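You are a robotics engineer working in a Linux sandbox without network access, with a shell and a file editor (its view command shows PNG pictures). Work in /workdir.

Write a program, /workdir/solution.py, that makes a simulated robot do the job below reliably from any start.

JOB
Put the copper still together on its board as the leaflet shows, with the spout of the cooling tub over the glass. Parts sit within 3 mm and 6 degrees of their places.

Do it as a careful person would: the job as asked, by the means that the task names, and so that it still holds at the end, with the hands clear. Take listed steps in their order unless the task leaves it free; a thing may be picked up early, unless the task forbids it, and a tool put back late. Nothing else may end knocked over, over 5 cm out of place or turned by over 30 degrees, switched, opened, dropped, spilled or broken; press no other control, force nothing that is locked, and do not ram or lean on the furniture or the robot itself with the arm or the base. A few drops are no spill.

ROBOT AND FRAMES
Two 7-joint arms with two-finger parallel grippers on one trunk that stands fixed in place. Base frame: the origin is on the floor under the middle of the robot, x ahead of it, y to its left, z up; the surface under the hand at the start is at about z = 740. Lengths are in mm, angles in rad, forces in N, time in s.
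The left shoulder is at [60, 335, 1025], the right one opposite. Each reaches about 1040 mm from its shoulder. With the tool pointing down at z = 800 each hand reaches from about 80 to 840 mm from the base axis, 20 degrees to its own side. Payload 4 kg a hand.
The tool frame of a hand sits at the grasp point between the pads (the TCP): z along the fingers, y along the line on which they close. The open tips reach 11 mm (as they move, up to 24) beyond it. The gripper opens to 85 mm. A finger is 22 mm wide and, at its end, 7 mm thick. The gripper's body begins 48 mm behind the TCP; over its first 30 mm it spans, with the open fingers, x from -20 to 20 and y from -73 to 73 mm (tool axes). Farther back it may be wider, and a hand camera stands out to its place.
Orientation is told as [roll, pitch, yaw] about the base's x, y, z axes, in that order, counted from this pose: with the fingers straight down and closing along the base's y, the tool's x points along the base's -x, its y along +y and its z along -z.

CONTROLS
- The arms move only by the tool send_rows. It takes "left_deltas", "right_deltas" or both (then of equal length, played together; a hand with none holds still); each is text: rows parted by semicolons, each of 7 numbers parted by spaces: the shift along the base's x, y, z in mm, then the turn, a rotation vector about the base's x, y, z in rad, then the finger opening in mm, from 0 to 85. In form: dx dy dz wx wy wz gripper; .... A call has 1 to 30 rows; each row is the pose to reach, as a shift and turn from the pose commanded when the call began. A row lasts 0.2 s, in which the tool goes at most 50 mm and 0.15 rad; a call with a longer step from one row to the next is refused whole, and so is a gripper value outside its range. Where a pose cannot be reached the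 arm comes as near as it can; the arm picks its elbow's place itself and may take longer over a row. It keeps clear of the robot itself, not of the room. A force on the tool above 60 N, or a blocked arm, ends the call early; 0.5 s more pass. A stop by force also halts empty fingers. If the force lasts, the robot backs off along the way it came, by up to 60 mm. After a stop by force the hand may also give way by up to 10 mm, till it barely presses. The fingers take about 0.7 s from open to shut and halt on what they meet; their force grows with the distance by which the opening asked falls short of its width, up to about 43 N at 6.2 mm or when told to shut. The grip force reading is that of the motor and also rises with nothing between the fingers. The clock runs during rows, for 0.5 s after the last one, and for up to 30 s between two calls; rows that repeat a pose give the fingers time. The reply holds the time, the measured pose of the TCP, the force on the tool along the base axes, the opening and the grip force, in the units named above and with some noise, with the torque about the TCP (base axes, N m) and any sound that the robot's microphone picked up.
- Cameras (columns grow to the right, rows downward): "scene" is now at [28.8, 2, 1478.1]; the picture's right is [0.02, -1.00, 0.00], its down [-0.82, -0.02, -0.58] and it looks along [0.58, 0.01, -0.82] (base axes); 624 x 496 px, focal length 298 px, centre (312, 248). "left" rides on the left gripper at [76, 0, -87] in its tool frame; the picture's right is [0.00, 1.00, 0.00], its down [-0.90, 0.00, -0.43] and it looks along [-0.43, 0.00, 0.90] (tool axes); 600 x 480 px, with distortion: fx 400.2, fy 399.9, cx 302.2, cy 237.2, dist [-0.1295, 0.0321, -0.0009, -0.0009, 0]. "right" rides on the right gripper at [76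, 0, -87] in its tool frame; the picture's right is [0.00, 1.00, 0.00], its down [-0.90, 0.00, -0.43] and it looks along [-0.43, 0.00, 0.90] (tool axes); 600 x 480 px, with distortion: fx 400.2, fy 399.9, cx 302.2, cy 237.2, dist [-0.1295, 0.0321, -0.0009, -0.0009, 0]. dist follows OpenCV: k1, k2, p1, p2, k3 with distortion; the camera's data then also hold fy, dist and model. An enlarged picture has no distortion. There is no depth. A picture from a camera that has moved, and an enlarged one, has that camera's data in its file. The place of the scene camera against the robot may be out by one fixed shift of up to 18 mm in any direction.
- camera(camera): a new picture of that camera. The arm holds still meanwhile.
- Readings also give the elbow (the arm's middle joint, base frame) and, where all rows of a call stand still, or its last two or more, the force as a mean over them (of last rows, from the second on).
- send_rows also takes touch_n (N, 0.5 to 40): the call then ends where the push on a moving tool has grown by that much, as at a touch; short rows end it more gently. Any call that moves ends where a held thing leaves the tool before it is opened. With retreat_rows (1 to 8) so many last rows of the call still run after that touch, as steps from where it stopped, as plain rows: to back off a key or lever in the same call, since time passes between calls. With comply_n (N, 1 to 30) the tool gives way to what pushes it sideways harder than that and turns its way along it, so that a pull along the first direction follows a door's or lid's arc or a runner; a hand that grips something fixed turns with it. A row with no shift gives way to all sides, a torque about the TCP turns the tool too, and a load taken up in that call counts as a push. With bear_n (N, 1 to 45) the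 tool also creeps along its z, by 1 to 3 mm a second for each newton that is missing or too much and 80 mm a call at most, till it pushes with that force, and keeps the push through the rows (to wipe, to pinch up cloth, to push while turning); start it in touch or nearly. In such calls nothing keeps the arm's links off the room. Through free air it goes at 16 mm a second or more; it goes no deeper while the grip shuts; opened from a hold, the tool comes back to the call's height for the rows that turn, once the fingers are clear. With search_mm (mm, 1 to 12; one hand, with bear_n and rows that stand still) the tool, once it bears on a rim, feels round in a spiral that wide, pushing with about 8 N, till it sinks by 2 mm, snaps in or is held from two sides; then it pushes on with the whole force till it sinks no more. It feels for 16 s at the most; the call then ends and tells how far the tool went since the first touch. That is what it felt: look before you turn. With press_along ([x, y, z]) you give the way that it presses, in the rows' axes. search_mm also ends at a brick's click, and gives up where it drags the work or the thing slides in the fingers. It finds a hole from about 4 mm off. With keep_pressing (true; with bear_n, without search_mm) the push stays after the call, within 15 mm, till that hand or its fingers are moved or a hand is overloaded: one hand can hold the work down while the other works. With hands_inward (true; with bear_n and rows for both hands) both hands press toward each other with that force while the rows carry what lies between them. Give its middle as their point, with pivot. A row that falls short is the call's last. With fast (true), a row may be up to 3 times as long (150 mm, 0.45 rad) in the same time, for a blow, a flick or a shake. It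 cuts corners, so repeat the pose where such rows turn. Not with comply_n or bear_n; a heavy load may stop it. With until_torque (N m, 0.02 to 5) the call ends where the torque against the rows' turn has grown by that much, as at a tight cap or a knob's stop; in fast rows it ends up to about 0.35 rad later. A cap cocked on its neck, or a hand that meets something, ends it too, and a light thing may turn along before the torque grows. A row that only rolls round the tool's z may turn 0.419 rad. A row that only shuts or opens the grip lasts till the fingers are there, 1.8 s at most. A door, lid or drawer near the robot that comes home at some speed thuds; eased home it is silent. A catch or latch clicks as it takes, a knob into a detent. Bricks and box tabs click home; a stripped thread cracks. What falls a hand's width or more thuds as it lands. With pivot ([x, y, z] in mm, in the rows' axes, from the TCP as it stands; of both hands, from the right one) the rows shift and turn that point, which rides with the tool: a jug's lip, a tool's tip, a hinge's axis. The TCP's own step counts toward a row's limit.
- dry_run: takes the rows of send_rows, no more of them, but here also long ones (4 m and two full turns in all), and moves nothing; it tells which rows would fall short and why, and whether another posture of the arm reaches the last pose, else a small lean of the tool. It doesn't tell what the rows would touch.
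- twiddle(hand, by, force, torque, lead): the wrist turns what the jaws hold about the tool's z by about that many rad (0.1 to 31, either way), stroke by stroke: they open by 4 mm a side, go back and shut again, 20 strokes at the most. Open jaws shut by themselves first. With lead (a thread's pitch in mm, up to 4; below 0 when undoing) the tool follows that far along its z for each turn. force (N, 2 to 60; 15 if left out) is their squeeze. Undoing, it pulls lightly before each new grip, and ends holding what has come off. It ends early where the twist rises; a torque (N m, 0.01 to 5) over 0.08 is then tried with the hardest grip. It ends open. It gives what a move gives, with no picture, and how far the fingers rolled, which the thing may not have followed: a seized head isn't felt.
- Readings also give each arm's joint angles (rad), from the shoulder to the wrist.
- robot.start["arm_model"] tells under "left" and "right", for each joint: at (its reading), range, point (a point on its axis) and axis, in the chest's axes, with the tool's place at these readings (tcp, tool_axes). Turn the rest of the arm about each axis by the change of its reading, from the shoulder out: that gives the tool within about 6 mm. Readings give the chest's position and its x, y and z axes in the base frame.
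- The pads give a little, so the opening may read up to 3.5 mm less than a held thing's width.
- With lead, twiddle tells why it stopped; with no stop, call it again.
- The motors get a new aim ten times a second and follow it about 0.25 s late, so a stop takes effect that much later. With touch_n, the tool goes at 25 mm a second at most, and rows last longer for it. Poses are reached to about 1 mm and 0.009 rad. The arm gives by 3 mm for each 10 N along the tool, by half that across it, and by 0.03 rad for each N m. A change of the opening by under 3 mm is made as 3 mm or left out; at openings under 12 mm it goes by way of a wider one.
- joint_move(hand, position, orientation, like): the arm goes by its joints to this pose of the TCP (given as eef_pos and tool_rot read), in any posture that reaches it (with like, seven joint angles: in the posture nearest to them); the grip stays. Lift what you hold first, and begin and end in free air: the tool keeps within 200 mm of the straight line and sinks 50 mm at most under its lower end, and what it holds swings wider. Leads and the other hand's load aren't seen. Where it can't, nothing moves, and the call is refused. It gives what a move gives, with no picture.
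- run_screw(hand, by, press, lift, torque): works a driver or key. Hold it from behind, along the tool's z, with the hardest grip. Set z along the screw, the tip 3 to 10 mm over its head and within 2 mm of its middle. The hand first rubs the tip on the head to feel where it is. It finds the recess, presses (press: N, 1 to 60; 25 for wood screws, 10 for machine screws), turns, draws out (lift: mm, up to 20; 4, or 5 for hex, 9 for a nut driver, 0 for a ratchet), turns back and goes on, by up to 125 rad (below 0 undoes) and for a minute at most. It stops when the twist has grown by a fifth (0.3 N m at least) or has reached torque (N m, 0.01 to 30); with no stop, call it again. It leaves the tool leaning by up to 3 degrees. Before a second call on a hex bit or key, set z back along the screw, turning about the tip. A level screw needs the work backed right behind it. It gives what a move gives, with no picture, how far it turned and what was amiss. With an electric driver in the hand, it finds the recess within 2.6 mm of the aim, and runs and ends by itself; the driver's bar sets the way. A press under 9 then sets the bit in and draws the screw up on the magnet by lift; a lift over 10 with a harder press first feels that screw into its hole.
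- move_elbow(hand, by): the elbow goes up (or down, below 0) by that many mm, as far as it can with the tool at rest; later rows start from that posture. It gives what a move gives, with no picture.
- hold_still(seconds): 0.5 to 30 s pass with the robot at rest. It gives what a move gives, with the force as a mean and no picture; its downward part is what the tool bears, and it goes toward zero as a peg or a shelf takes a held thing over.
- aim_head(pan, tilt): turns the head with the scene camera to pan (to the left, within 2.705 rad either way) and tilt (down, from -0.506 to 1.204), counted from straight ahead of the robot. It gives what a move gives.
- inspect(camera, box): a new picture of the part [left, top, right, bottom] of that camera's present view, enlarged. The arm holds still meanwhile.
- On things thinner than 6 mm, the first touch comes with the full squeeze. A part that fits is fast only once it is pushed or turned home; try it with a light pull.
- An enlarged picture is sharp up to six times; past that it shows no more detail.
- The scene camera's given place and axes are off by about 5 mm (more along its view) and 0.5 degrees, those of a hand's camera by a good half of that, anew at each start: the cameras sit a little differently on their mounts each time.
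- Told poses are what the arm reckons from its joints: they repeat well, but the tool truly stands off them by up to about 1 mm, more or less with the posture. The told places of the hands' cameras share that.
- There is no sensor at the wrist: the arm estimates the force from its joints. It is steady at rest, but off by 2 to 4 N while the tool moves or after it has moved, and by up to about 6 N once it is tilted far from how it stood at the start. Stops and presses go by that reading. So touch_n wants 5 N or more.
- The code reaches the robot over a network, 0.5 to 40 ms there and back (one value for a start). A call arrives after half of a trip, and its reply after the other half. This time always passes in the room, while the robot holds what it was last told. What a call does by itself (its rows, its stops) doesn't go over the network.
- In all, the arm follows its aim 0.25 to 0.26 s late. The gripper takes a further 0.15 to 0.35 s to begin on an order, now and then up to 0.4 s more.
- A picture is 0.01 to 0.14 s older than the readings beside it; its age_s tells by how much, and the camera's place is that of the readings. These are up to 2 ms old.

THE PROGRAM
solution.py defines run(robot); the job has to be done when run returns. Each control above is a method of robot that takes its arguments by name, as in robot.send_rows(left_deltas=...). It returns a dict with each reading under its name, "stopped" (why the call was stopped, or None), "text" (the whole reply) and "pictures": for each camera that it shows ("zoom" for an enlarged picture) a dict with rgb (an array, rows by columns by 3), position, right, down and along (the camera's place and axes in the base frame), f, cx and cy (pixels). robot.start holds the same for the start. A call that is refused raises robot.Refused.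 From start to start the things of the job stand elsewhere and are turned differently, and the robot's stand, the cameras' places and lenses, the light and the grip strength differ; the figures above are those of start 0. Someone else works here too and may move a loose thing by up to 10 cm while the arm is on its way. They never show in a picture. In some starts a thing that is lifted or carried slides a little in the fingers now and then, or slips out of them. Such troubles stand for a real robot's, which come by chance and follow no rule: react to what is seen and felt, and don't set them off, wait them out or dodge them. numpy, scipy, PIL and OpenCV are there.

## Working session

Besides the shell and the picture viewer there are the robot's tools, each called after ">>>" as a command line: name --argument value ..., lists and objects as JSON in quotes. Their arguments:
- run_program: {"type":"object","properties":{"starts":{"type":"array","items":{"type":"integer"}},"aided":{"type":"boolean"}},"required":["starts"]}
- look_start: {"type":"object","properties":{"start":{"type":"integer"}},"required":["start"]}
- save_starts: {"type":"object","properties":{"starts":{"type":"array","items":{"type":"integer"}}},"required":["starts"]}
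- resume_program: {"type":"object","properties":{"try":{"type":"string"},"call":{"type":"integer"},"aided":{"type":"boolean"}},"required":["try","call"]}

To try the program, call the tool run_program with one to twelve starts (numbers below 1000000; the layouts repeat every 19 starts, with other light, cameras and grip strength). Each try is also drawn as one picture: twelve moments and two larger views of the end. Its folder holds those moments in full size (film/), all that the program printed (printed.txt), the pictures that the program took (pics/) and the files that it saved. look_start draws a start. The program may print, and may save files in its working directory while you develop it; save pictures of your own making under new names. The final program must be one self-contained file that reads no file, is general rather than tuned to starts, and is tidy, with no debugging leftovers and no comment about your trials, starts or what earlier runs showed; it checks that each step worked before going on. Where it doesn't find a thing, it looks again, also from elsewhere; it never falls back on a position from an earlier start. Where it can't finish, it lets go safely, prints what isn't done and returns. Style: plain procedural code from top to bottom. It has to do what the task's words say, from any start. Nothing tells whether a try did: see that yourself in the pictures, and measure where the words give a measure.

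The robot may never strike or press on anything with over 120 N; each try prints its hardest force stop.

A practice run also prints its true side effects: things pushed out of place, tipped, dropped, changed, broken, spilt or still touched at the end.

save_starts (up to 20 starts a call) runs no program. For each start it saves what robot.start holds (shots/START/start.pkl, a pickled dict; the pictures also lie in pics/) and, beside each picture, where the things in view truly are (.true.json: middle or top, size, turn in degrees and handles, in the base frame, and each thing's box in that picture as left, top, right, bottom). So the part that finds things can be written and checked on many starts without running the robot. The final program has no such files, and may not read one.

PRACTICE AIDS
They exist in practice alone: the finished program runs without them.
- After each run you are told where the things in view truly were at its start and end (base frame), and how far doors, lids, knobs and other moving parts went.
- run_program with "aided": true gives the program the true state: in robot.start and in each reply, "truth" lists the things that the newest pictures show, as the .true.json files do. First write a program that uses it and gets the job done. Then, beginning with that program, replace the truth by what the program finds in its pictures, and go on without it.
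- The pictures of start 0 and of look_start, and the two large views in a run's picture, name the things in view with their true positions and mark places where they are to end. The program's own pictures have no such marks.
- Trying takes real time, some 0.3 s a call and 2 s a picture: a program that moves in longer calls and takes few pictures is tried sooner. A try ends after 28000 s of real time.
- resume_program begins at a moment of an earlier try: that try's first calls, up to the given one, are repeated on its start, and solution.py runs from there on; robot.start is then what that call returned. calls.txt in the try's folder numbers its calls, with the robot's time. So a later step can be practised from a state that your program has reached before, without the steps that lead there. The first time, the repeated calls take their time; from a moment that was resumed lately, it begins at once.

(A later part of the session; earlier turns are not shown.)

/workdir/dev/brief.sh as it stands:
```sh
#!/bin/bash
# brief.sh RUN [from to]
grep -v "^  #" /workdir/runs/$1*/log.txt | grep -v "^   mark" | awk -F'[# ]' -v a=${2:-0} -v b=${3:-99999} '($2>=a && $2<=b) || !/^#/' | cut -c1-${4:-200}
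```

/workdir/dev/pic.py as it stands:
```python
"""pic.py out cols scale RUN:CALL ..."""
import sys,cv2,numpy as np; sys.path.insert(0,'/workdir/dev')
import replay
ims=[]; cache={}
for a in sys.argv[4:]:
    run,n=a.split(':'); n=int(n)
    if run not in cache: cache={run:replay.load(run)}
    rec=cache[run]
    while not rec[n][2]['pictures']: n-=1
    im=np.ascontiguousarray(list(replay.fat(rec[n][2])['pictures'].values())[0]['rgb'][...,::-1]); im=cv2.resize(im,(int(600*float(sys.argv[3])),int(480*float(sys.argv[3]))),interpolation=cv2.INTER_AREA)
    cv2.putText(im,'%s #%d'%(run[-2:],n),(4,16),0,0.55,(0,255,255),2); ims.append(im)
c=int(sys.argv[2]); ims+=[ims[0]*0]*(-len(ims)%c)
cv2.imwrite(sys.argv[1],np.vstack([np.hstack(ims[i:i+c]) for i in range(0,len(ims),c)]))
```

```bash
cd /workdir && for r in 66 67 68 69 70 71; do echo == $r; dev/brief.sh 022_start$r | grep -E "DROP|PRINT|PLAN.*depth 0|EASE|Trace|Error" | cut -c1-110 | uniq -f1 | head -24; done
```

```text
== 66
DROPS sieve thermometer glass neck
#222 DROP sieve [350.0, 158.0, 929.0]
#222 PRINT Trying again: the sieve slipped out of the fingers
#343 DROP glass [355.0, -219.0, 830.0]
#343 PRINT Trying again: the glass slipped out of the fingers
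#516 DROP neck [348.0, -47.0, 986.0]
#516 PRINT Trying again: the neck slipped out of the fingers
#609 DROP thermometer [598.0, -162.0, 812.0]
#609 PRINT Trying again: the thermometer slipped out of the fingers
#641 PLAN thermometer 0 right 30 depth 0 tipz 25.0 lean [0.16, 0.52] span/bend/roll/twist [[596.0, 549.0], [1.
#656 PRINT Trying again: there is no way to move the thermometer
#689 PRINT Not in place: thermometer
== 67
DROPS glass sieve neck thermometer
#218 DROP sieve [371.0, 351.0, 840.0]
#218 PRINT Trying again: the sieve slipped out of the fingers
#331 DROP glass [428.0, -109.0, 814.0]
#331 PRINT Trying again: the glass slipped out of the fingers
#363 PLAN glass 0 right 39 depth 0 tipz 31.3 lean [0.38, 0.89] span/bend/roll/twist [[426.0, 434.0], [0.7, 1.0
#378 PLAN glass 0 right 39 depth 0 tipz 31.4 lean [0.39, 0.89] span/bend/roll/twist [[426.0, 434.0], [0.7, 1.0
#534 DROP neck [331.0, 40.0, 880.0]
#534 PRINT Trying again: the neck slipped out of the fingers
#613 PRINT Trying again: there is no way to move the neck
#954 PRINT Not in place: neck, thermometer
== 68
DROPS sieve glass neck thermometer
#228 DROP sieve [434.0, 179.0, 934.0]
#228 PRINT Trying again: the sieve slipped out of the fingers
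#292 PRINT Trying again: the head is not where it was
#359 DROP glass [412.0, -257.0, 813.0]
#359 PRINT Trying again: the glass slipped out of the fingers
#511 DROP neck [329.0, -76.0, 952.0]
#511 PRINT Trying again: the neck slipped out of the fingers
#567 PRINT Trying again: the right hand has no way there
#988 PLAN neck 12 right 12 depth 0 tipz 31.0 lean [0.0, 0.39] span/bend/roll/twist [[440.0, 613.0], [1.0, 0.7]
#1020 PRINT Trying again: the right hand has no way there
#1131 PRINT The hands could not be taken away.
#1131 PRINT Not in place: neck, thermometer
== 69
DROPS neck glass thermometer sieve
#222 DROP sieve [584.0, 156.0, 966.0]
#222 PRINT Trying again: the sieve slipped out of the fingers
#333 DROP glass [489.0, -225.0, 814.0]
#333 PRINT Trying again: the glass slipped out of the fingers
#504 DROP neck [379.0, -1.0, 873.0]
#504 PRINT Trying again: the neck slipped out of the fingers
#593 DROP thermometer [641.0, 3.0, 852.0]
#593 PRINT Trying again: the thermometer slipped out of the fingers
#654 PRINT The still is put together.
== 70
DROPS glass sieve neck thermometer
#65 PRINT Trying again: the burner is not where it was
#238 DROP sieve [366.0, 227.0, 939.0]
#238 PRINT Trying again: the sieve slipped out of the fingers
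#354 DROP glass [404.0, -115.0, 830.0]
#354 PRINT Trying again: the glass slipped out of the fingers
#386 PLAN glass 0 right 39 depth 0 tipz 20.9 lean [0.44, 0.7] span/bend/roll/twist [[623.0, 617.0], [1.4, 1.1]
#402 PLAN glass 0 right 39 depth 0 tipz 22.7 lean [0.45, 0.7] span/bend/roll/twist [[625.0, 617.0], [1.4, 1.1]
#559 DROP neck [368.0, 30.0, 1002.0]
#559 PRINT Trying again: the neck slipped out of the fingers
#664 DROP thermometer [334.0, 88.0, 1008.0]
#664 PRINT Trying again: the thermometer slipped out of the fingers
#695 PLAN thermometer 0 left 6 depth 0 tipz 9.0 lean [0.13, 1.23] span/bend/roll/twist [[553.0, 500.0], [1.0, 
#699 PRINT Trying again: the thermometer is not where it was
#720 PRINT Trying again: there is no way to move the thermometer
#779 PLAN thermometer 3 left 6 depth 0 tipz 10.0 lean [0.11, 1.22] span/bend/roll/twist [[544.0, 640.0], [0.9,
#787 PRINT Trying again: the thermometer is not where it was
#808 PLAN thermometer 4 right 30 depth 0 tipz 12.2 lean [0.61, 0.53] span/bend/roll/twist [[376.0, 524.0], [0.
#816 PRINT Trying again: the thermometer is not where it was
#855 PLAN thermometer 5 right 6 depth 0 tipz -0.3 lean [0.61, 0.53] span/bend/roll/twist [[403.0, 454.0], [0.9
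#859 PRINT Trying again: the thermometer is not where it was
#898 PLAN thermometer 6 left 6 depth 0 tipz -0.8 lean [0.44, 0.7] span/bend/roll/twist [[615.0, 493.0], [1.4, 
#907 PRINT Trying again: the thermometer is not where it was
#928 PLAN thermometer 7 left 6 depth 0 tipz 8.9 lean [0.16, 0.54] span/bend/roll/twist [[514.0, 616.0], [0.8, 
== 71
DROPS glass sieve neck thermometer
#138 PRINT Trying again: the tripod 2 is not where it was
#244 DROP sieve [407.0, -10.0, 887.0]
#244 PRINT Trying again: the sieve slipped out of the fingers
#366 DROP glass [533.0, -244.0, 879.0]
#366 PRINT Trying again: the glass slipped out of the fingers
#397 PLAN glass 0 right 39 depth 0 tipz 25.3 lean [0.6, 0.52] span/bend/roll/twist [[645.0, 507.0], [1.5, 0.7]
#412 PLAN glass 0 right 39 depth 0 tipz 25.1 lean [0.6, 0.52] span/bend/roll/twist [[645.0, 507.0], [1.5, 0.6]
#570 DROP neck [318.0, -61.0, 971.0]
#570 PRINT Trying again: the neck slipped out of the fingers
#662 DROP thermometer [256.0, -55.0, 832.0]
#662 PRINT Trying again: the thermometer slipped out of the fingers
#715 PLAN thermometer 0 right 6 depth 0 tipz 8.0 lean [0.23, 1.1] span/bend/roll/twist [[284.0, 661.0], [0.4, 
#723 PRINT Trying again: the thermometer is not where it was
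#764 PLAN thermometer 1 left 6 depth 0 tipz 9.0 lean [0.01, 0.7] span/bend/roll/twist [[638.0, 495.0], [1.1, 0
#772 PRINT Trying again: the thermometer is not where it was
#855 PLAN thermometer 2 left 6 depth 0 tipz 9.8 lean [0.0, 0.7] span/bend/roll/twist [[638.0, 571.0], [1.1, 0.
#866 PRINT Trying again: the thermometer is not where it was
#948 PLAN thermometer 3 left 6 depth 0 tipz 5.3 lean [0.05, 0.87] span/bend/roll/twist [[632.0, 524.0], [1.0, 
#959 PRINT Trying again: the thermometer is not where it was
#1042 PLAN thermometer 4 right 6 depth 0 tipz -0.8 lean [0.6, 0.7] span/bend/roll/twist [[370.0, 577.0], [0.9,
#1048 PRINT Trying again: the thermometer is not where it was
#1088 PLAN thermometer 5 right 6 depth 0 tipz 2.7 lean [0.53, 0.7] span/bend/roll/twist [[349.0, 486.0], [0.8,
#1098 PRINT Trying again: the thermometer is not where it was
```

```bash
cd /workdir && dev/brief.sh 022_start66 609 690 210 | tail -n +4; echo; dev/brief.sh 022_start70 664 730 210 | tail -n +4 | head -14; echo;  dev/brief.sh 022_start71 662 730 210 | tail -n +4 | head -18; python dev/pic.py pics/a.png 4 0.7 022_start66:631 022_start66:641 022_start66:648 022_start66:656 022_start70:686 022_start70:695 022_start71:706 022_start71:715
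```

```text
#609 DROP thermometer [598.0, -162.0, 812.0]
#609 PRINT Trying again: the thermometer slipped out of the fingers
#624 review [] [0.69, 0.64, 0.65, 0.75, 0.48, 0.61]
#628 seek thermometer right False 0.28 
#628 fallen right [(0.56, [594.0, -189.0, 771.0], 168), (0.53, [594.0, -186.0, 772.0], 166), (0.51, [593.0, -191.0, 771.0], 169)] 7s
#641 examine thermometer True 3 views [0.64, 0.44, 0.65, 0.64, 0.64, 0.63, 0.62, 0.62, 0.63, 0.62, 0.61, 0.61, 0.61, 0.61, 0.61] ([591.4, -188.1, 769.5], [179.7, 0.5, -154.8]) ([55.4, 77.9, 10.5], -70.0) off 
#641 PLAN thermometer 0 right 30 depth 0 tipz 25.0 lean [0.16, 0.52] span/bend/roll/twist [[596.0, 549.0], [1.0, 0.8], [0.6, 1.9], [-0.1, 0.8]] ([590.2, -49.0, 770.4], [157.9, 34.2, -124.7]) 5.0s
#645 track thermometer right True 0.65 ([591.4, -187.2, 769.5], [179.7, 0.5, -154.8]) ([55.4, 78.8, 10.5], -70.0)
#649 track thermometer right True 0.44 ([591.7, -186.9, 769.5], [179.7, 0.5, -154.8]) ([55.7, 79.1, 10.5], -70.0)
#656 inhand thermometer 0.57 change ([-1.5, -1.4, 3.6], [0.2, -1.1, 1.5]) ('TILT 180/180 mid', [-1.9, -0.8, -1.9])
#656 PRINT Trying again: there is no way to move the thermometer
#657 PRINT Trying again: there is no way to move the thermometer
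#658 PRINT Trying again: there is no way to move the thermometer
#659 PRINT Trying again: there is no way to move the thermometer
#660 PRINT Trying again: there is no way to move the thermometer
#661 PRINT Trying again: there is no way to move the thermometer
#662 PRINT Trying again: there is no way to move the thermometer
#663 PRINT Trying again: there is no way to move the thermometer
#664 PRINT Trying again: there is no way to move the thermometer
#665 PRINT Trying again: there is no way to move the thermometer
#666 PRINT Trying again: there is no way to move the thermometer
#667 PRINT Trying again: there is no way to move the thermometer
#668 PRINT Trying again: there is no way to move the thermometer
#669 PRINT Trying again: there is no way to move the thermometer
#670 PRINT Trying again: there is no way to move the thermometer
#671 PRINT Trying again: there is no way to move the thermometer
#672 PRINT Trying again: there is no way to move the thermometer
#673 PRINT Trying again: there is no way to move the thermometer
#674 PRINT Trying again: there is no way to move the thermometer
#675 PRINT Trying again: there is no way to move the thermometer
#676 PRINT Trying again: there is no way to move the thermometer
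#677 PRINT Trying again: there is no way to move the thermometer
#677 PRINT Trying again: there is no way to move the thermometer
#677 PRINT Trying again: there is no way to move the thermometer
#677 PRINT Trying again: there is no way to move the thermometer
#689 PRINT Not in place: thermometer
VERDICT BAD ['thermometer'] burn 0.0/0 trip 1.4/0 trip 0.4/0 boil 2.1/0 siev 1.4/0 head 1.1/0 glas 0.0/0 tub 0.7/0 coil 0.7/0 neck 2.0/1 ther 392.5/178 rss 343 t 908
real 1056 s

#664 DROP thermometer [334.0, 88.0, 1008.0]
#664 PRINT Trying again: the thermometer slipped out of the fingers
#678 review [] [0.63, 0.59, 0.65, 0.74, 0.47, 0.6]
#682 seek thermometer left False 0.16 
#682 fallen left [(0.43, [286.0, -112.0, 771.0], 149), (0.36, [293.0, -121.0, 781.0], 104), (0.05, [259.0, 164.0, 768.0], 150)] 13s
#690 fallen left [(0.49, [282.0, -112.0, 771.0], 165), (0.47, [282.0, -117.0, 774.0], 169), (0.47, [282.0, -114.0, 771.0], 168)] 2s
#695 fallen left [(0.62, [271.0, -114.0, 771.0], 150), (0.6, [273.0, -112.0, 770.0], 150), (0.5, [273.0, -109.0, 767.0], 139)] 2s
#695 examine thermometer True 3 views [0.16, 0.22, 0.14, 0.14, 0.26, 0.25, 0.36, 0.41, 0.37, 0.19, 0.17, 0.43, 0.32, 0.37, 0.24, 0.28, 0.31, 0.28, 0.3, 0.2] ([279.1, -114.0, 774.4], [-177.3, -0.6, -153.8]) ('TI
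#695 PLAN thermometer 0 left 6 depth 0 tipz 9.0 lean [0.13, 1.23] span/bend/roll/twist [[553.0, 500.0], [1.0, 1.2], [0.0, -2.5], [-0.0, -1.6]] ([587.0, 33.5, 759.4], [-100.2, -12.5, -165.1]) 2.5s
#699 track thermometer left False 0.32 ([279.1, -114.0, 774.4], [-177.3, -0.6, -153.8]) ('TILT 180/177 mid', [-2.7, -222.6, -1.6])
#699 PRINT Trying again: the thermometer is not where it was
#707 seek thermometer left False 0.15 
#707 fallen left [(0.41, [283.0, -16.0, 788.0], 162), (0.41, [281.0, -118.0, 770.0], 165), (0.4, [278.0, -17.0, 785.0], 120)] 8s
#715 fallen left [(0.43, [288.0, 2.0, 793.0], 143), (0.4, [279.0, -5.0, 784.0], 108), (0.39, [289.0, -5.0, 787.0], 150)] 2s

#662 DROP thermometer [256.0, -55.0, 832.0]
#662 PRINT Trying again: the thermometer slipped out of the fingers
#678 review [] [0.47, 0.64, 0.59, 0.59, 0.73, 0.38, 0.57]
#683 seek thermometer right False 0.14 
#683 fallen right [(0.47, [280.0, -111.0, 778.0], 104), (0.45, [288.0, -228.0, 789.0], 148), (0.42, [275.0, -117.0, 771.0], 151)] 9s
#691 fallen right [(0.47, [272.0, -118.0, 770.0], 138), (0.47, [262.0, -124.0, 786.0], 151), (0.46, [275.0, -119.0, 771.0], 151)] 2s
#696 fallen right [(0.46, [286.0, -133.0, 753.0], 85), (0.41, [281.0, -124.0, 772.0], 163), (0.4, [288.0, -119.0, 763.0], 106)] 2s
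#696 examine thermometer False 3 views [0.03, 0.0, 0.14, 0.15, 0.44, 0.23, 0.19, 0.28, 0.19, 0.26, 0.24, 0.35, 0.29, 0.21, 0.19, 0.27, 0.3, 0.25, 0.2, 0.19, 0.14, 0.26, 0.04]
#701 seek thermometer right False 0.10 
#701 fallen right [(0.43, [270.0, -255.0, 769.0], 142), (0.38, [493.0, -28.0, 893.0], 83), (0.38, [272.0, -252.0, 768.0], 134)] 11s
#710 fallen right [(0.63, [279.0, -255.0, 771.0], 163), (0.59, [277.0, -253.0, 770.0], 157), (0.57, [276.0, -255.0, 770.0], 158)] 3s
#715 fallen right [(0.56, [282.0, -263.0, 772.0], 166), (0.55, [279.0, -262.0, 770.0], 165), (0.53, [276.0, -259.0, 771.0], 163)] 2s
#715 examine thermometer True 3 views [0.19, 0.0, 0.15, 0.0, 0.17, 0.36, 0.29, 0.21, 0.0, 0.32, 0.29, 0.37, 0.32, 0.28, 0.36, 0.36, 0.39, 0.31, 0.34, 0.42, 0.46, 0.31, 0.31] ([277.9, -259.1, 772.9], [171.4, 1.9
#715 PLAN thermometer 0 right 6 depth 0 tipz 8.0 lean [0.23, 1.1] span/bend/roll/twist [[284.0, 661.0], [0.4, 1.6], [-0.1, 1.8], [0.4, 0.9]] ([592.9, -113.5, 759.4], [100.2, 12.2, -165.5]) 2.8s
#719 track thermometer right True 0.34 ([277.4, -259.0, 772.9], [171.4, 1.9, 103.0]) None
#723 track thermometer right False 0.12 ([277.4, -259.0, 772.9], [171.4, 1.9, 103.0]) None
#723 PRINT Trying again: the thermometer is not where it was
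VERDICT BAD ['thermometer'] burn 1.3/0 trip 1.5/1 trip 1.3/0 boil 1.7/0 siev 2.2/0 head 2.1/0 glas 2.0/0 tub 1.3/1 coil 2.9/2 neck 2.5/1 ther 988.6/180 rss 534 t 3286
```

View /workdir/pics/a.png

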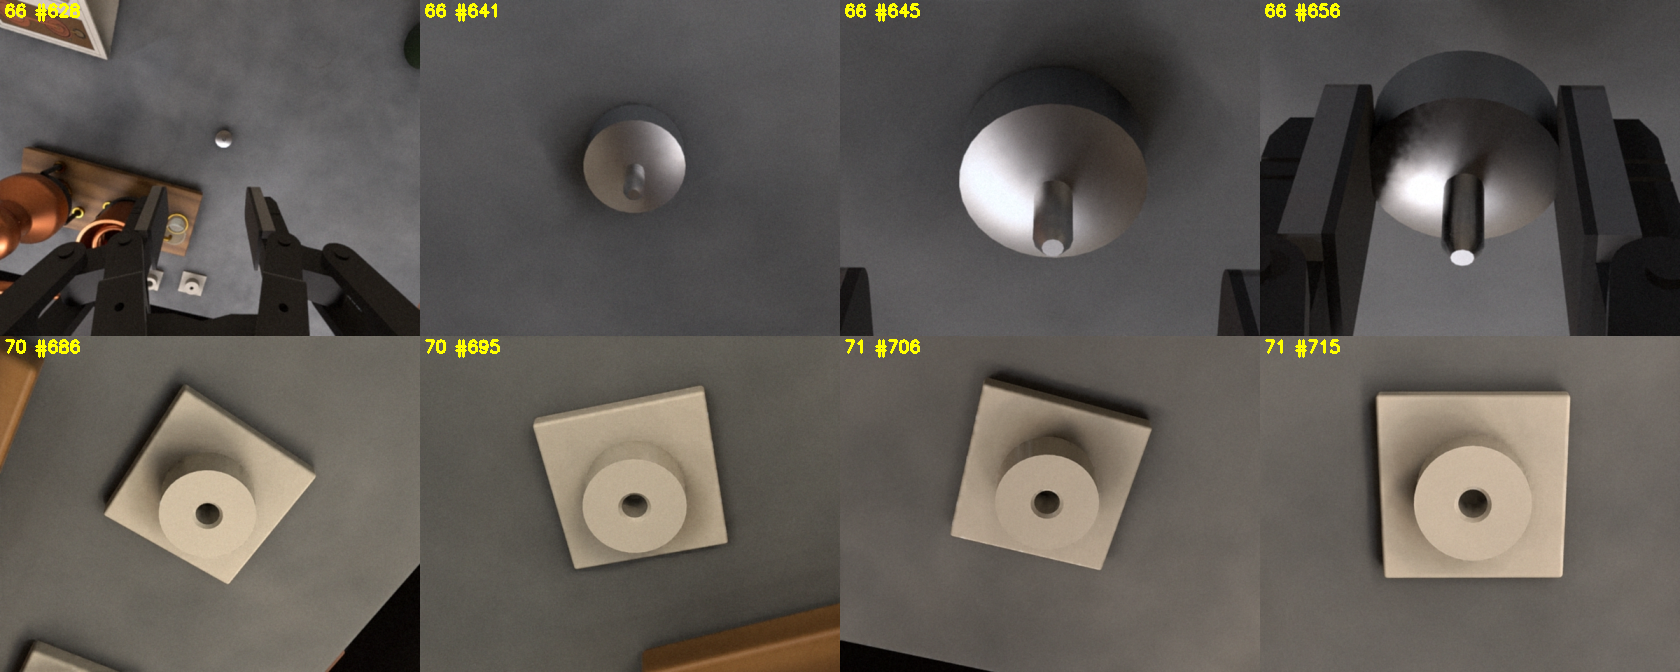

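```bash
cd /workdir && dev/brief.sh 022_start67 534 620 200 | tail -n +4 | head -16; grep -E "^  #53[2-6]" runs/022_start67/log.txt | cut -c1-200; echo; dev/brief.sh 022_start68 511 590 230 | tail -n +4 | head -14; awk '/^#5[4-6][0-9] PLAN/,/^#567/' runs/022_start68/log.txt | grep "^  #" | cut -c1-330 | head -12; echo ...; dev/brief.sh 022_start68 985 1025 230 | tail -n +4 | head; awk '/^#10[01][0-9] PLAN/,/^#1020/' runs/022_start68/log.txt | grep "^  #" | cut -c1-330 | head -12; python dev/pic.py pics/a.png 4 0.7 022_start67:532 022_start67:541 022_start67:556 022_start67:613 022_start68:531 022_start68:544 022_start68:1012 022_start68:1020
```

```text
#534 DROP neck [331.0, 40.0, 880.0]
#534 PRINT Trying again: the neck slipped out of the fingers
#549 review [] [0.62, 0.63, 0.6, 0.72, 0.54, 0.63]
#553 seek neck left False 0.20 
#553 fallen left [(0.38, [235.0, 131.0, 726.0], 27), (0.27, [239.0, 131.0, 736.0], 25), (0.26, [245.0, -185.0, 751.0], 26)] 24s
#561 fallen left [(0.22, [242.0, 71.0, 741.0], 6), (0.2, [238.0, 75.0, 748.0], 12), (0.19, [247.0, 83.0, 838.0], 176)] 5s
#566 fallen left [(0.14, [279.0, 115.0, 792.0], 119), (0.14, [279.0, 151.0, 795.0], 117), (0.13, [286.0, 153.0, 778.0], 106)] 1s
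#566 examine neck False 3 views [0.31, 0.33, 0.0, 0.3, 0.31, 0.17, 0.22, 0.22, 0.18, 0.17, 0.19, 0.17, 0.19, 0.17, 0.17, 0.17, 0.14, 0.12, 0.12]
#571 seek neck left False 0.18 
#571 fallen left [(0.29, [242.0, -0.0, 748.0], 17), (0.26, [240.0, 11.0, 743.0], 16), (0.21, [239.0, -194.0, 752.0], 18)] 14s
#579 fallen left [(0.28, [214.0, -204.0, 756.0], 23), (0.25, [242.0, -182.0, 743.0], 20), (0.23, [237.0, -193.0, 757.0], 28)] 7s
#584 fallen left [(0.11, [293.0, -210.0, 751.0], 88), (0.11, [279.0, -158.0, 798.0], 118), (0.11, [292.0, -158.0, 754.0], 89)] 1s
#584 examine neck False 3 views [0.26, 0.31, 0.33, 0.19, 0.26, 0.22, 0.23, 0.24, 0.24, 0.26, 0.23, 0.19, 0.23, 0.21, 0.17, 0.19, 0.19, 0.17, 0.18]
#588 seek neck left False 0.00 
#588 fallen left [(0.11, [289.0, -38.0, 796.0], 118), (0.11, [276.0, -30.0, 806.0], 137), (0.11, [290.0, -28.0, 792.0], 118)] 11s
#600 seek neck scene False 0.17 
  #534 r 9 rows [23.4, -83.3, 34.9] -> [330.7, 40.4, 880.2] [-0.0, 0.17, -1.56] w41.6 F[0.0, -1.0, -0.0]  heard: thud
  #535 r 1 rows [0.0, 0.0, 0.0] -> [330.7, 40.4, 880.4] [0.0, 0.17, -1.56] w23.6 F[-0.0, 0.0, -0.0]  heard: thud
  #536 pause ([330.7, 40.5, 880.4], 23.6, [0.0, 0.0, -0.2])

#511 DROP neck [329.0, -76.0, 952.0]
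#511 PRINT Trying again: the neck slipped out of the fingers
#524 review [] [0.61, 0.68, 0.65, 0.77, 0.56, 0.64]
#528 seek neck right False 0.10 
#528 fallen right [(0.2, [176.0, -172.0, 740.0], 40), (0.18, [186.0, -178.0, 731.0], 38), (0.17, [185.0, -159.0, 732.0], 40)] 10s
#536 fallen right [(0.13, [254.0, -153.0, 750.0], 93), (0.11, [249.0, -156.0, 774.0], 104), (0.11, [243.0, -144.0, 759.0], 79)] 2s
#541 fallen right [(0.29, [215.0, -168.0, 849.0], 151), (0.27, [213.0, -159.0, 843.0], 152), (0.23, [178.0, -185.0, 736.0], 8)] 1s
#541 examine neck False 3 views [0.25, 0.25, 0.15, 0.13, 0.15, 0.16, 0.17, 0.15, 0.19, 0.18, 0.25, 0.22, 0.15]
#546 seek neck right False 0.26 
#546 fallen right [(0.4, [290.0, -104.0, 725.0], 37), (0.39, [279.0, -99.0, 774.0], 105), (0.39, [282.0, -106.0, 753.0], 82)] 15s
#559 examine neck True 3 views [0.32, 0.29, 0.66, 0.28, 0.12, 0.59, 0.36, 0.22, 0.34, 0.21, 0.64, 0.39, 0.28, 0.21, 0.22] ([278.9, -106.3, 750.1], [-78.7, -1.8, -75.7]) ('TILT 77/79 mid', [0.5, 0.1, -1.0]) off 
#559 PLAN neck 0 left 11.5 depth 12.3 tipz 29.7 lean [0.04, 1.4] span/bend/roll/twist [[564.0, 416.0], [0.8, 1.4], [-1.8, -0.3], [0.0, 1.6]]  1.2s
#567 PRINT Trying again: the right hand has no way there
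#583 examine neck True 3 views [0.64, 0.64, 0.6, 0.6, 0.6, 0.64, 0.64, 0.64, 0.64] ([279.1, -106.3, 749.7], [-78.2, -1.8, -75.7]) ('TILT 77/78 mid', [0.6, 0.2, -1.0]) off 
  #560 dry right hand would fall short: row 13, 14, 15, 16, 17, 18, 19 (row 13: joint 1 at its end (1 is at the shoulder); short by 19.0 mm and 0.035 rad; another posture of the arm reaches the last pose)
  #561 dry right hand would fall short: row 13, 14, 15, 16, 17, 18, 19 (row 13: joint 1 at its end (1 is at the shoulder); short by 22.0 mm and 0.052 rad; another posture of the arm reaches the last pose)
  #562 dry right hand would fall short: row 13, 14, 15, 16, 17, 18, 19 (row 13: joint 1 at its end (1 is at the shoulder); short by 16.0 mm and 0.035 rad; another posture of the arm reaches the last pose)
  #564 r 12 rows [93.4, -149.9, -3.8] -> [420.2, -300.5, 940.5] [-0.0, -0.0, -3.14] w23.7 F[-0.0, -2.0, -2.0] 
  #565 dry right hand would fall short: row 10, 11, 12, 13, 14, 15 (row 10: joint 1 at its end (1 is at the shoulder); short by 31.0 mm and 0.017 rad; another posture of the arm reaches the last pose)
  #566 dry right hand would fall short: row 10, 11, 12, 13, 14, 15 (row 10: joint 1 at its end (1 is at the shoulder); short by 35.0 mm and 0.017 rad; another posture of the arm reaches the last pose)
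  #567 dry right hand would fall short: row 9, 10, 11, 12, 13, 14, 15 (row 9: joint 1 at its end (1 is at the shoulder); short by 13.0 mm and 0.0 rad; another posture of the arm reaches the last pose)
...
#987 PRINT Trying again: the right hand has no way there
#988 PLAN neck 12 right 12 depth 0 tipz 31.0 lean [0.0, 0.39] span/bend/roll/twist [[440.0, 613.0], [1.0, 0.7], [-0.1, -1.5], [0.0, 0.4]] ([650.0, -143.5, 744.5], [-60.0, 0.0, 0.0]) 3.4s
#999 seek neck right False 0.23 
#999 fallen right [(0.6, [652.0, -142.0, 751.0], 90), (0.58, [652.0, -141.0, 761.0], 97), (0.51, [651.0, -142.0, 774.0], 92)] 40s
#1012 examine neck True 3 views [0.7, 0.68, 0.5, 0.47, 0.7, 0.65, 0.65, 0.65, 0.65, 0.64, 0.66, 0.66, 0.66, 0.66, 0.66] ([651.1, -141.5, 750.5], [-92.7, 0.2, -3.2]) ('TILT 92/93 mid', [0.8, 0.6, -0.9]) off 
#1012 PLAN neck 12 left 12 depth 12.3 tipz 25.8 lean [0.77, 0.87] span/bend/roll/twist [[670.0, 395.0], [0.9, 0.8], [-1.9, -0.9], [-0.9, 1.4]]  2.1s
#1020 PRINT Trying again: the right hand has no way there
VERDICT BAD ['neck', 'thermometer'] burn 1.2/0 trip 0.5/0 trip 0.9/0 boil 0.6/0 siev 1.2/0 head 1.3/0 glas 1.2/0 tub 0.7/1 coil 1.3/0 neck 262.3/139 ther 437.9/104 rss 329 t 1420
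real 1636 s
  #1013 dry right hand would fall short: row 15, 16, 17, 18, 19, 20, 21 (row 15: joint 1 at its end (1 is at the shoulder); short by 14.0 mm and 0.017 rad; another posture of the arm reaches the last pose)
  #1014 dry right hand would fall short: row 16, 17, 18, 19, 20, 21, 22 (row 16: joint 1 at its end (1 is at the shoulder); short by 20.0 mm and 0.052 rad; another posture of the arm reaches the last pose)
  #1015 dry right hand would fall short: row 15, 16, 17, 18, 19, 20, 21, 22 (row 15: joint 1 at its end (1 is at the shoulder); short by 25.0 mm and 0.052 rad; another posture of the arm reaches the last pose)
  #1017 r 14 rows [-219.3, -154.1, 7.9] -> [419.6, -300.1, 939.5] [0.0, 0.0, -3.14] w36.0 F[0.0, -0.0, -1.0] 
  #1018 dry right hand would fall short: row 10, 11, 12, 13, 14, 15 (row 10: joint 1 at its end (1 is at the shoulder); short by 31.0 mm and 0.017 rad; another posture of the arm reaches the last pose)
  #1019 dry right hand would fall short: row 10, 11, 12, 13, 14, 15 (row 10: joint 1 at its end (1 is at the shoulder); short by 35.0 mm and 0.017 rad; another posture of the arm reaches the last pose)
  #1020 dry right hand would fall short: row 9, 10, 11, 12, 13, 14, 15 (row 9: joint 1 at its end (1 is at the shoulder); short by 12.0 mm and 0.017 rad; another posture of the arm reaches the last pose)
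```

View /workdir/pics/a.png

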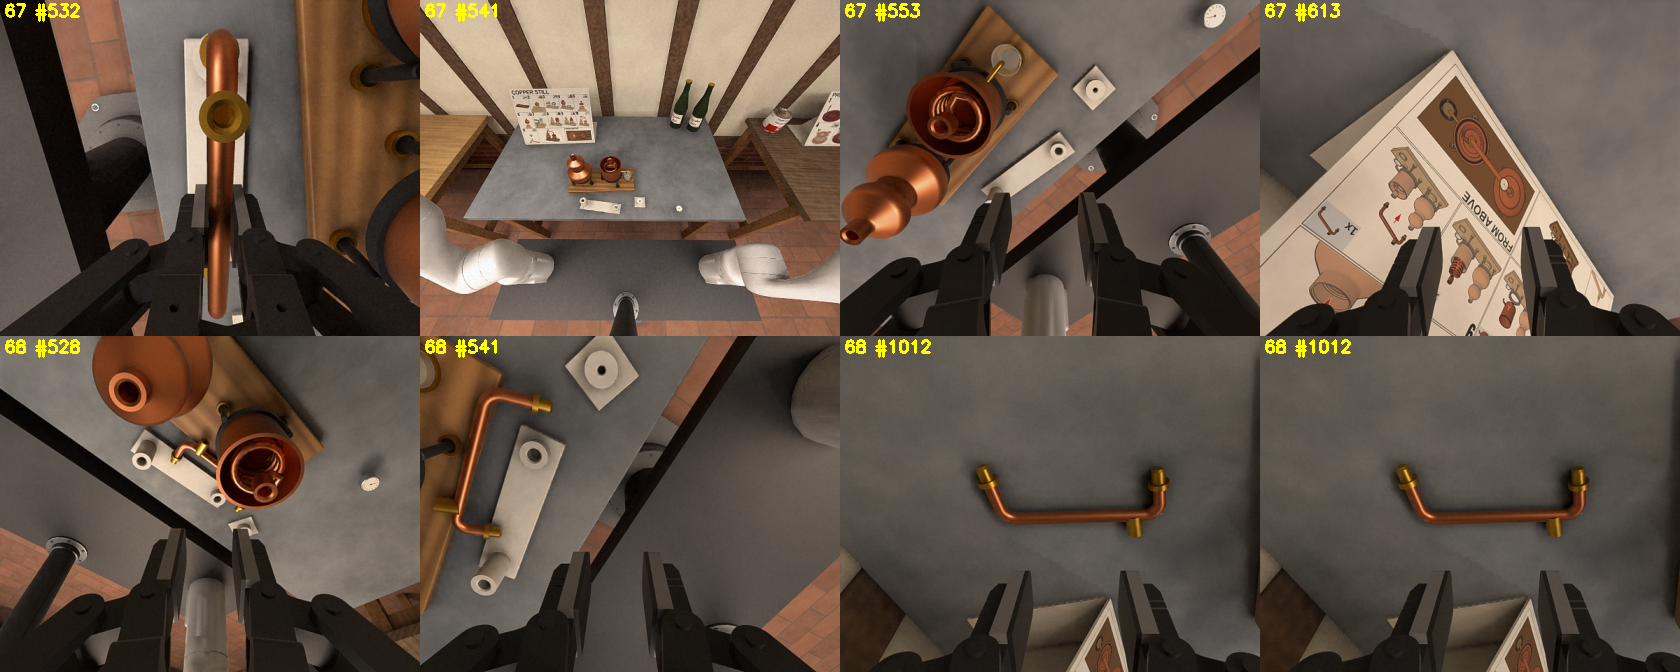

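```bash
cd /workdir && ls && ls dev src && wc -l src/*.py && cat src/a_geometry.py
```

```text
dev
log.txt
mont.py
old
pics
runs
shots
solution.py
src
start0
dev:
__pycache__
brief.sh
coil.pkl
core.py
data.py
dl.py
ed.py
fitshape.py
hooks.py
hs.py
mk.sh
mode.json
mode.py
motion0.py
pic.py
rect.py
replay.py
route_016_start39.pkl
route_016_start40.pkl
route_016_start42.pkl
scenemounts.pkl
shapes.py
short.py
solution_dev.py
states_021_start60.pkl
states_021_start61.pkl
states_021_start62.pkl
states_021_start63.pkl
states_021_start64.pkl
states_021_start65.pkl
still.py
t1.py
t10.py
t11.py
t12.py
t13.py
t14.py
t14b.py
t15.py
t2.py
t20.py
t21.py
t22.py
t23.py
t24.py
t25.py
t3.py
t30.py
t31.py
t32.py
t33.py
t4.py
t5.py
t6.py
t7.py
t8.py
t9.py
wrap.py
xlib.py

src:
a_geometry.py
b_vision.py
c_motion.py
d_looking.py
e_steps.py
  238 src/a_geometry.py
  402 src/b_vision.py
  307 src/c_motion.py
  355 src/d_looking.py
  376 src/e_steps.py
 1678 total
"""Puts the copper still together on its board, step by step as the leaflet shows.

Every part is known as a small mesh. The meshes are matched to the colours and edges in the pictures to find
the parts on the table, in the fingers and on the still. Lengths are in mm, angles in rad.
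"""
from functools import lru_cache

import cv2
import numpy as np
from numpy.linalg import inv, norm
from scipy.optimize import least_squares
from scipy.spatial import KDTree
from scipy.spatial.transform import Rotation, Slerp

TABLE = 740.0
UP = np.array([0.0, 0.0, 1.0])
TURN = 2 * np.pi
COPPER, BRASS, WOOD, IRON, WHITE, STEEL, GLASS, GREEN = range(8)


# ---------------------------------------------------------------- poses and meshes

def frame(position=(0, 0, 0), turn=(0, 0, 0)):
    pose = np.eye(4)
    pose[:3, :3] = Rotation.from_rotvec(turn).as_matrix()
    pose[:3, 3] = position
    return pose


def spin(angle):
    return frame(turn=(0, 0, angle))


def raised(pose, by):
    return frame(by * UP) @ pose


def place(pose, points):
    return np.asarray(points) @ np.swapaxes(pose[..., :3, :3], -1, -2) + pose[..., :3, 3]


def unit(vectors):
    return vectors / (norm(vectors, axis=-1, keepdims=True) + 1e-12)


def gap(a, b):
    """The distance and the angle between two poses."""
    return norm(a[:3, 3] - b[:3, 3]), Rotation.from_matrix(a[:3, :3].T @ b[:3, :3]).magnitude()


def tilt(poses, axis=UP):
    return np.arccos(np.clip(poses[..., :3, 2] @ axis, -1, 1))


def turned(pose, degrees):
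    """The pose turned about the vertical through its origin by each of these angles."""
    return np.array([frame(pose[:3, 3]) @ spin(a) @ frame(-pose[:3, 3]) @ pose for a in np.radians(degrees)])


def between(a, b, share):
    change = inv(a) @ b
    return a @ frame(share * change[:3, 3], share * Rotation.from_matrix(change[:3, :3]).as_rotvec())


def skin(rings, stuff):
    """The surface over a stack of closed rings: quads, and edges with the two quads beside each."""
    m, n = rings.shape[:2]
    at = np.arange(m * n).reshape(m, n)
    beside = np.roll(at, -1, 1)
    quads = np.stack([at[:-1], beside[:-1], beside[1:], at[1:]], -1).reshape(-1, 4)
    face = at[:-1]
    edges = np.vstack([np.stack([at, beside], -1).reshape(-1, 2), np.stack([at[:-1], at[1:]], -1).reshape(-1, 2)])
    sides = np.vstack([np.stack([np.vstack([face[:1], face]), np.vstack([face, face[-1:]])], -1).reshape(-1, 2),
                       np.stack([face, np.roll(face, 1, 1)], -1).reshape(-1, 2)])
    points = rings.reshape(-1, 3)
    corner = points[quads]
    normals = unit(np.cross(corner[:, 2] - corner[:, 0], corner[:, 3] - corner[:, 1]))
    sharp = (np.sum(normals[sides[:, 0]] * normals[sides[:, 1]], 1) < 0.8) | (sides[:, 0] == sides[:, 1])
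    return dict(points=points, quads=quads, normals=normals, edges=edges, sides=sides, sharp=sharp,
                stuff=np.full(len(quads), stuff))


def lathe(profile, stuff, at=(0, 0, 0)):
    r, z = np.array(profile, float).T
    a = np.linspace(0, TURN, 48 if r.max() > 13 else 24, endpoint=False)
    return skin(np.stack([np.outer(r, np.cos(a)), np.outer(r, np.sin(a)), np.outer(z, a * 0 + 1)], -1) + at, stuff)


def tube(path, radius, stuff, side=(0, 1, 0)):
    path = np.array(path, float)
    ahead = unit(np.gradient(path, axis=0))
    u = unit(np.cross(side, ahead))
    a = np.linspace(0, TURN, 16, endpoint=False)[:, None]
    return skin(path[:, None] + radius * (np.cos(a) * u[:, None] + np.sin(a) * np.cross(ahead, u)[:, None]), stuff)


def block(layers, stuff):
    """A body of rectangular sections, each given as (x0, x1, y0, y1, z), from the bottom up."""
    rings = np.array([[(x0, y0, z), (x1, y0, z), (x1, y1, z), (x0, y1, z)] for x0, x1, y0, y1, z in layers], float)
    lids = np.repeat(rings.mean(1, keepdims=True), 4, 1)
    return skin(np.concatenate([lids[:1], rings, lids[-1:]]), stuff)


def box(x0, x1, y0, y1, z0, z1, stuff):
    return block([(x0, x1, y0, y1, z0), (x0, x1, y0, y1, z1)], stuff)


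def bent(corners, radius):
    corners = np.array(corners, float)
    t = np.linspace(0, 1, 7)[:, None]
    bends = [b + radius * ((1 - t) ** 2 * unit(a - b) + t ** 2 * unit(c - b))
             for a, b, c in zip(corners, corners[1:], corners[2:])]
    return np.vstack([corners[:1], *bends, corners[-1:]])


def mouth(outer, inner, chamfer, top, floor):
    return [(outer, top), (inner + chamfer, top), (inner, top - chamfer), (inner, floor)]


def moved(mesh, pose):
    return dict(mesh, points=place(pose, mesh["points"]), normals=mesh["normals"] @ pose[:3, :3].T)


def join(*pieces):
    """One mesh of several, with spots strewn evenly over its surface."""
    mesh = {key: np.concatenate([piece[key] for piece in pieces]) for key in ("points", "normals", "sharp", "stuff")}
    for key, counted in (("quads", "points"), ("edges", "points"), ("sides", "quads")):
        starts = np.cumsum([0] + [len(piece[counted]) for piece in pieces])
        mesh[key] = np.concatenate([piece[key] + start for piece, start in zip(pieces, starts)])
    a, b, c, d = np.moveaxis(mesh["points"][mesh["quads"]], 1, 0)
    area = np.cumsum(norm(np.cross(c - a, d - b), axis=1) / 2)
    chance = np.random.default_rng(0)
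    k = chance.permutation(np.searchsorted(area, np.arange(0.5, area[-1], min(5.0, area[-1] / 1500))))
    u, v = chance.random((2, len(k), 1))
    mesh["spots"] = (1 - u) * ((1 - v) * a[k] + v * d[k]) + u * ((1 - v) * b[k] + v * c[k])
    mesh["spot_quads"] = k
    low, high = mesh["points"].min(0), mesh["points"].max(0)
    mesh["middle"] = (low + high) / 2
    mesh["radius"] = norm(mesh["points"] - mesh["middle"], axis=1).max()
    return mesh


def corners(mesh, pose):
    return place(pose, mesh["points"])


def lying(mesh, pose):
    """The mesh in this pose's attitude, with its middle over the origin and its lowest point at height 0."""
    return frame(-np.r_[place(pose, mesh["middle"])[:2], corners(mesh, pose)[:, 2].min()]) @ pose


def plug(x, z):
    return lathe([(0, 0), (4.6, 0), (6.1, 1.5), (6.1, 12.3), (9.25, 12.3), (9.25, 17), (0, 17)], BRASS, (x, 0, z))


def trio(x, first):
    return [(x + 52 * np.cos(a), 52 * np.sin(a), 0) for a in np.radians(first + np.array([0, 120, 240]))]


WINDING = np.array([(29.1 * np.cos(a), 29.1 * np.sin(a), 8.6 + 2.057 * a) for a in np.linspace(0, 4 * TURN, 81)]
                   + [(21.8, 12.3, 62.5), (7.7, 8.9, 67.9), (0, 0, 76)])
# What tells how an otherwise round part is turned.
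MARKS = {
    "tripod": join(*[lathe([(0, 0), (3.2, 0), (4.4, 1.2), (4.4, 50.2), (3.4, 51.2), (0, 51.2)], IRON, at)
                     for at in trio(0, 0)]),
    "tub": join(tube(bent([(44, 0, 19.4), (73, 0, 16.7), (73, 0, 6.3)], 6), 3.2, BRASS)),
    "coil": join(tube(WINDING[-6:], 4.5, COPPER, UP)),
    "thermometer": join(moved(box(2, 9.5, -0.45, 0.45, 28, 28.1, IRON), spin(np.radians(166))))}
MESHES = {
    "board": join(
        box(-164.6, 164.6, -67.6, 67.6, 0, 18, WOOD),
        *[lathe([(9.9, 18)] + mouth(9.9, 5.1, 2.3, 26, 18), BRASS, at) for at in trio(-95, 90) + trio(55, 60)],
        lathe([(27.4, 18)] + mouth(27.4, 23.8, 1.6, 24, 18), BRASS, (-95, 0, 0)),
        lathe([(20.4, 18)] + mouth(20.4, 17, 1.6, 23, 18), BRASS, (133, 0, 0))),
    "burner": join(
        lathe([(0, 0), (21.5, 0), (23, 1.5), (23, 18.9), (19.5, 22.4), (7, 25.1), (7, 30), (0, 30)], BRASS),
        lathe([(3.5, 30), (3.5, 35), (2.5, 36), (0, 36)], WHITE)),
    "tripod": join(lathe([(42.1, 41.6), (49.1, 41.6)] + mouth(49.1, 42.1, 1.8, 53.5, 41.6), IRON), MARKS["tripod"]),
    "boiler": join(
        lathe([(0, 0), (39.8, 0), (41.3, 1.5), (41.3, 7), (47.5, 7), (55.4, 20), (55.8, 38.5), (52.9, 44.4),
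               (29, 66.7)] + mouth(29, 25.4, 1.6, 86, 69.5) + [(20.8, 69.5), (20.8, 65), (0, 10)], COPPER)),
    "sieve": join(
        lathe([(0, 0), (23.6, 0), (24.6, 1), (24.6, 3.6), (3, 3.6), (3, 23.7), (6.5, 23.7), (6.5, 36.6), (5.5, 37.6),
               (0, 37.6)], BRASS)),
    "head": join(
        lathe([(0, 0), (23.2, 0), (24.7, 1.5), (24.7, 10), (29.2, 10), (37.1, 21.7), (37.3, 33), (34.8, 38.7),
               (12, 57.3)] + mouth(12, 6.7, 2.1, 74, 58) + [(0, 58)], COPPER)),
    "glass": join(lathe([(0, 0), (16, 0), (20, 43.6), (18, 43.6), (14.5, 7), (0, 7)], GLASS)),
    "tub": join(
        lathe([(0, 0), (39.9, 0), (41.4, 1.5), (41.4, 7), (44.5, 7), (48, 80), (49.1, 81), (49.1, 81.6), (45, 81.6),
               (41.2, 12.2), (0, 12.2)], COPPER), MARKS["tub"]),
    "coil": join(
        lathe([(0, 0), (38.8, 0), (40.3, 1.5), (40.3, 3.8), (0, 3.8)], COPPER), tube(WINDING, 4.5, COPPER, UP),
        lathe([(5, 76), (12, 84)] + mouth(12, 6.75, 2.1, 103.8, 88) + [(0, 88)], COPPER)),
    "neck": join(
        tube(bent([(-75, 0, 50.6), (-75, 0, 82.9), (75, 0, 58.1), (75, 0, 17)], 17), 5.75, COPPER),
        plug(-75, 33.6), plug(75, 0),
        lathe([(0, 77), (7.9, 77)] + mouth(7.9, 3.5, 2, 100.4, 86) + [(0, 86)], BRASS, (-49, 0, 0))),
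    "thermometer": join(
        lathe([(0, 0), (1.5, 0), (3, 2), (3, 13), (8, 13), (15, 16), (15, 27), (14, 28)], STEEL),
        lathe([(14, 28), (0, 28)], WHITE)),
    "thermometer rest": join(
        box(-25, 25, -25, 25, 0, 4.8, WHITE), lathe([(15, 4.8)] + mouth(15, 3.7, 1, 18.2, 4.8), WHITE)),
    "pipe rest": join(
        box(-95, 95, -24, 24, 0, 6, WHITE),
        *[lathe([(14, 6)] + mouth(14, 6.6, 1.5, top, top - 12), WHITE, (x, 0, 0)) for x, top in ((-75, 54), (75, 20))]),
    "leaflet": join(block([(-210, 210, -96, -94, 0), (-210, 210, 55, 57, 265)], WHITE),
                    box(-210, 210, -93, 96, 0, 1.5, WHITE)),
    "bottle": join(
        lathe([(0, 0), (40, 0), (40, 160), (33, 190), (19, 225), (14, 255), (14, 300), (0, 300)], GREEN)),
}


def tip(width):
    """How far the fingertips reach beyond the TCP at this opening."""
    return np.sqrt(57.15 ** 2 - (width / 2 - 5.5) ** 2) - 32.6


@lru_cache(None)
def fingers(closed, opened):
    """The room that the fingers take up between two openings, in the tool's frame."""
    a, b, end, far = closed / 2, opened / 2, tip(closed), tip(opened)
    layers = [(20, 8, 68, far - 105), (20, 8, max(b + 31, 64), far - 85), (20, a, b + 31, end - 47),
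              (20, a, b + 20, end - 38), (11.5, a, b + 14, end - 37), (11.5, a, b + 7.5, end)]
    return join(block([(-x, x, near, out, z) for x, near, out, z in layers], IRON),
                block([(-x, x, -out, -near, z) for x, near, out, z in layers], IRON))


def fouls(points, width):
    """Whether any of these points, in the tool's frame, is in the way of a hand that closes to this width."""
    x, y, z = np.abs(points[..., 0]), np.abs(points[..., 1]) - width / 2, points[..., 2]
    in_finger = (z < tip(width) + 2.5) & (x < np.where(z > tip(width) - 35, 12.5, 22)) & (y > 1.5) & (y < 45)
    return (in_finger | (z < -42) & (x < 24) & (y < 60) | (z < -72)).any(-1)


HAND = join(lathe([(0, -350), (47, -350), (47, -125), (40, -120), (39, -78), (0, -78)], IRON),
            box(35, 98, -17, 17, -116, -78, IRON), box(-56, -30, -16, 16, -120, -78, IRON),
            box(35, 82, -51, 51, -176, -127, IRON), box(-21, 21, -43, 43, -80, -46, IRON))
```

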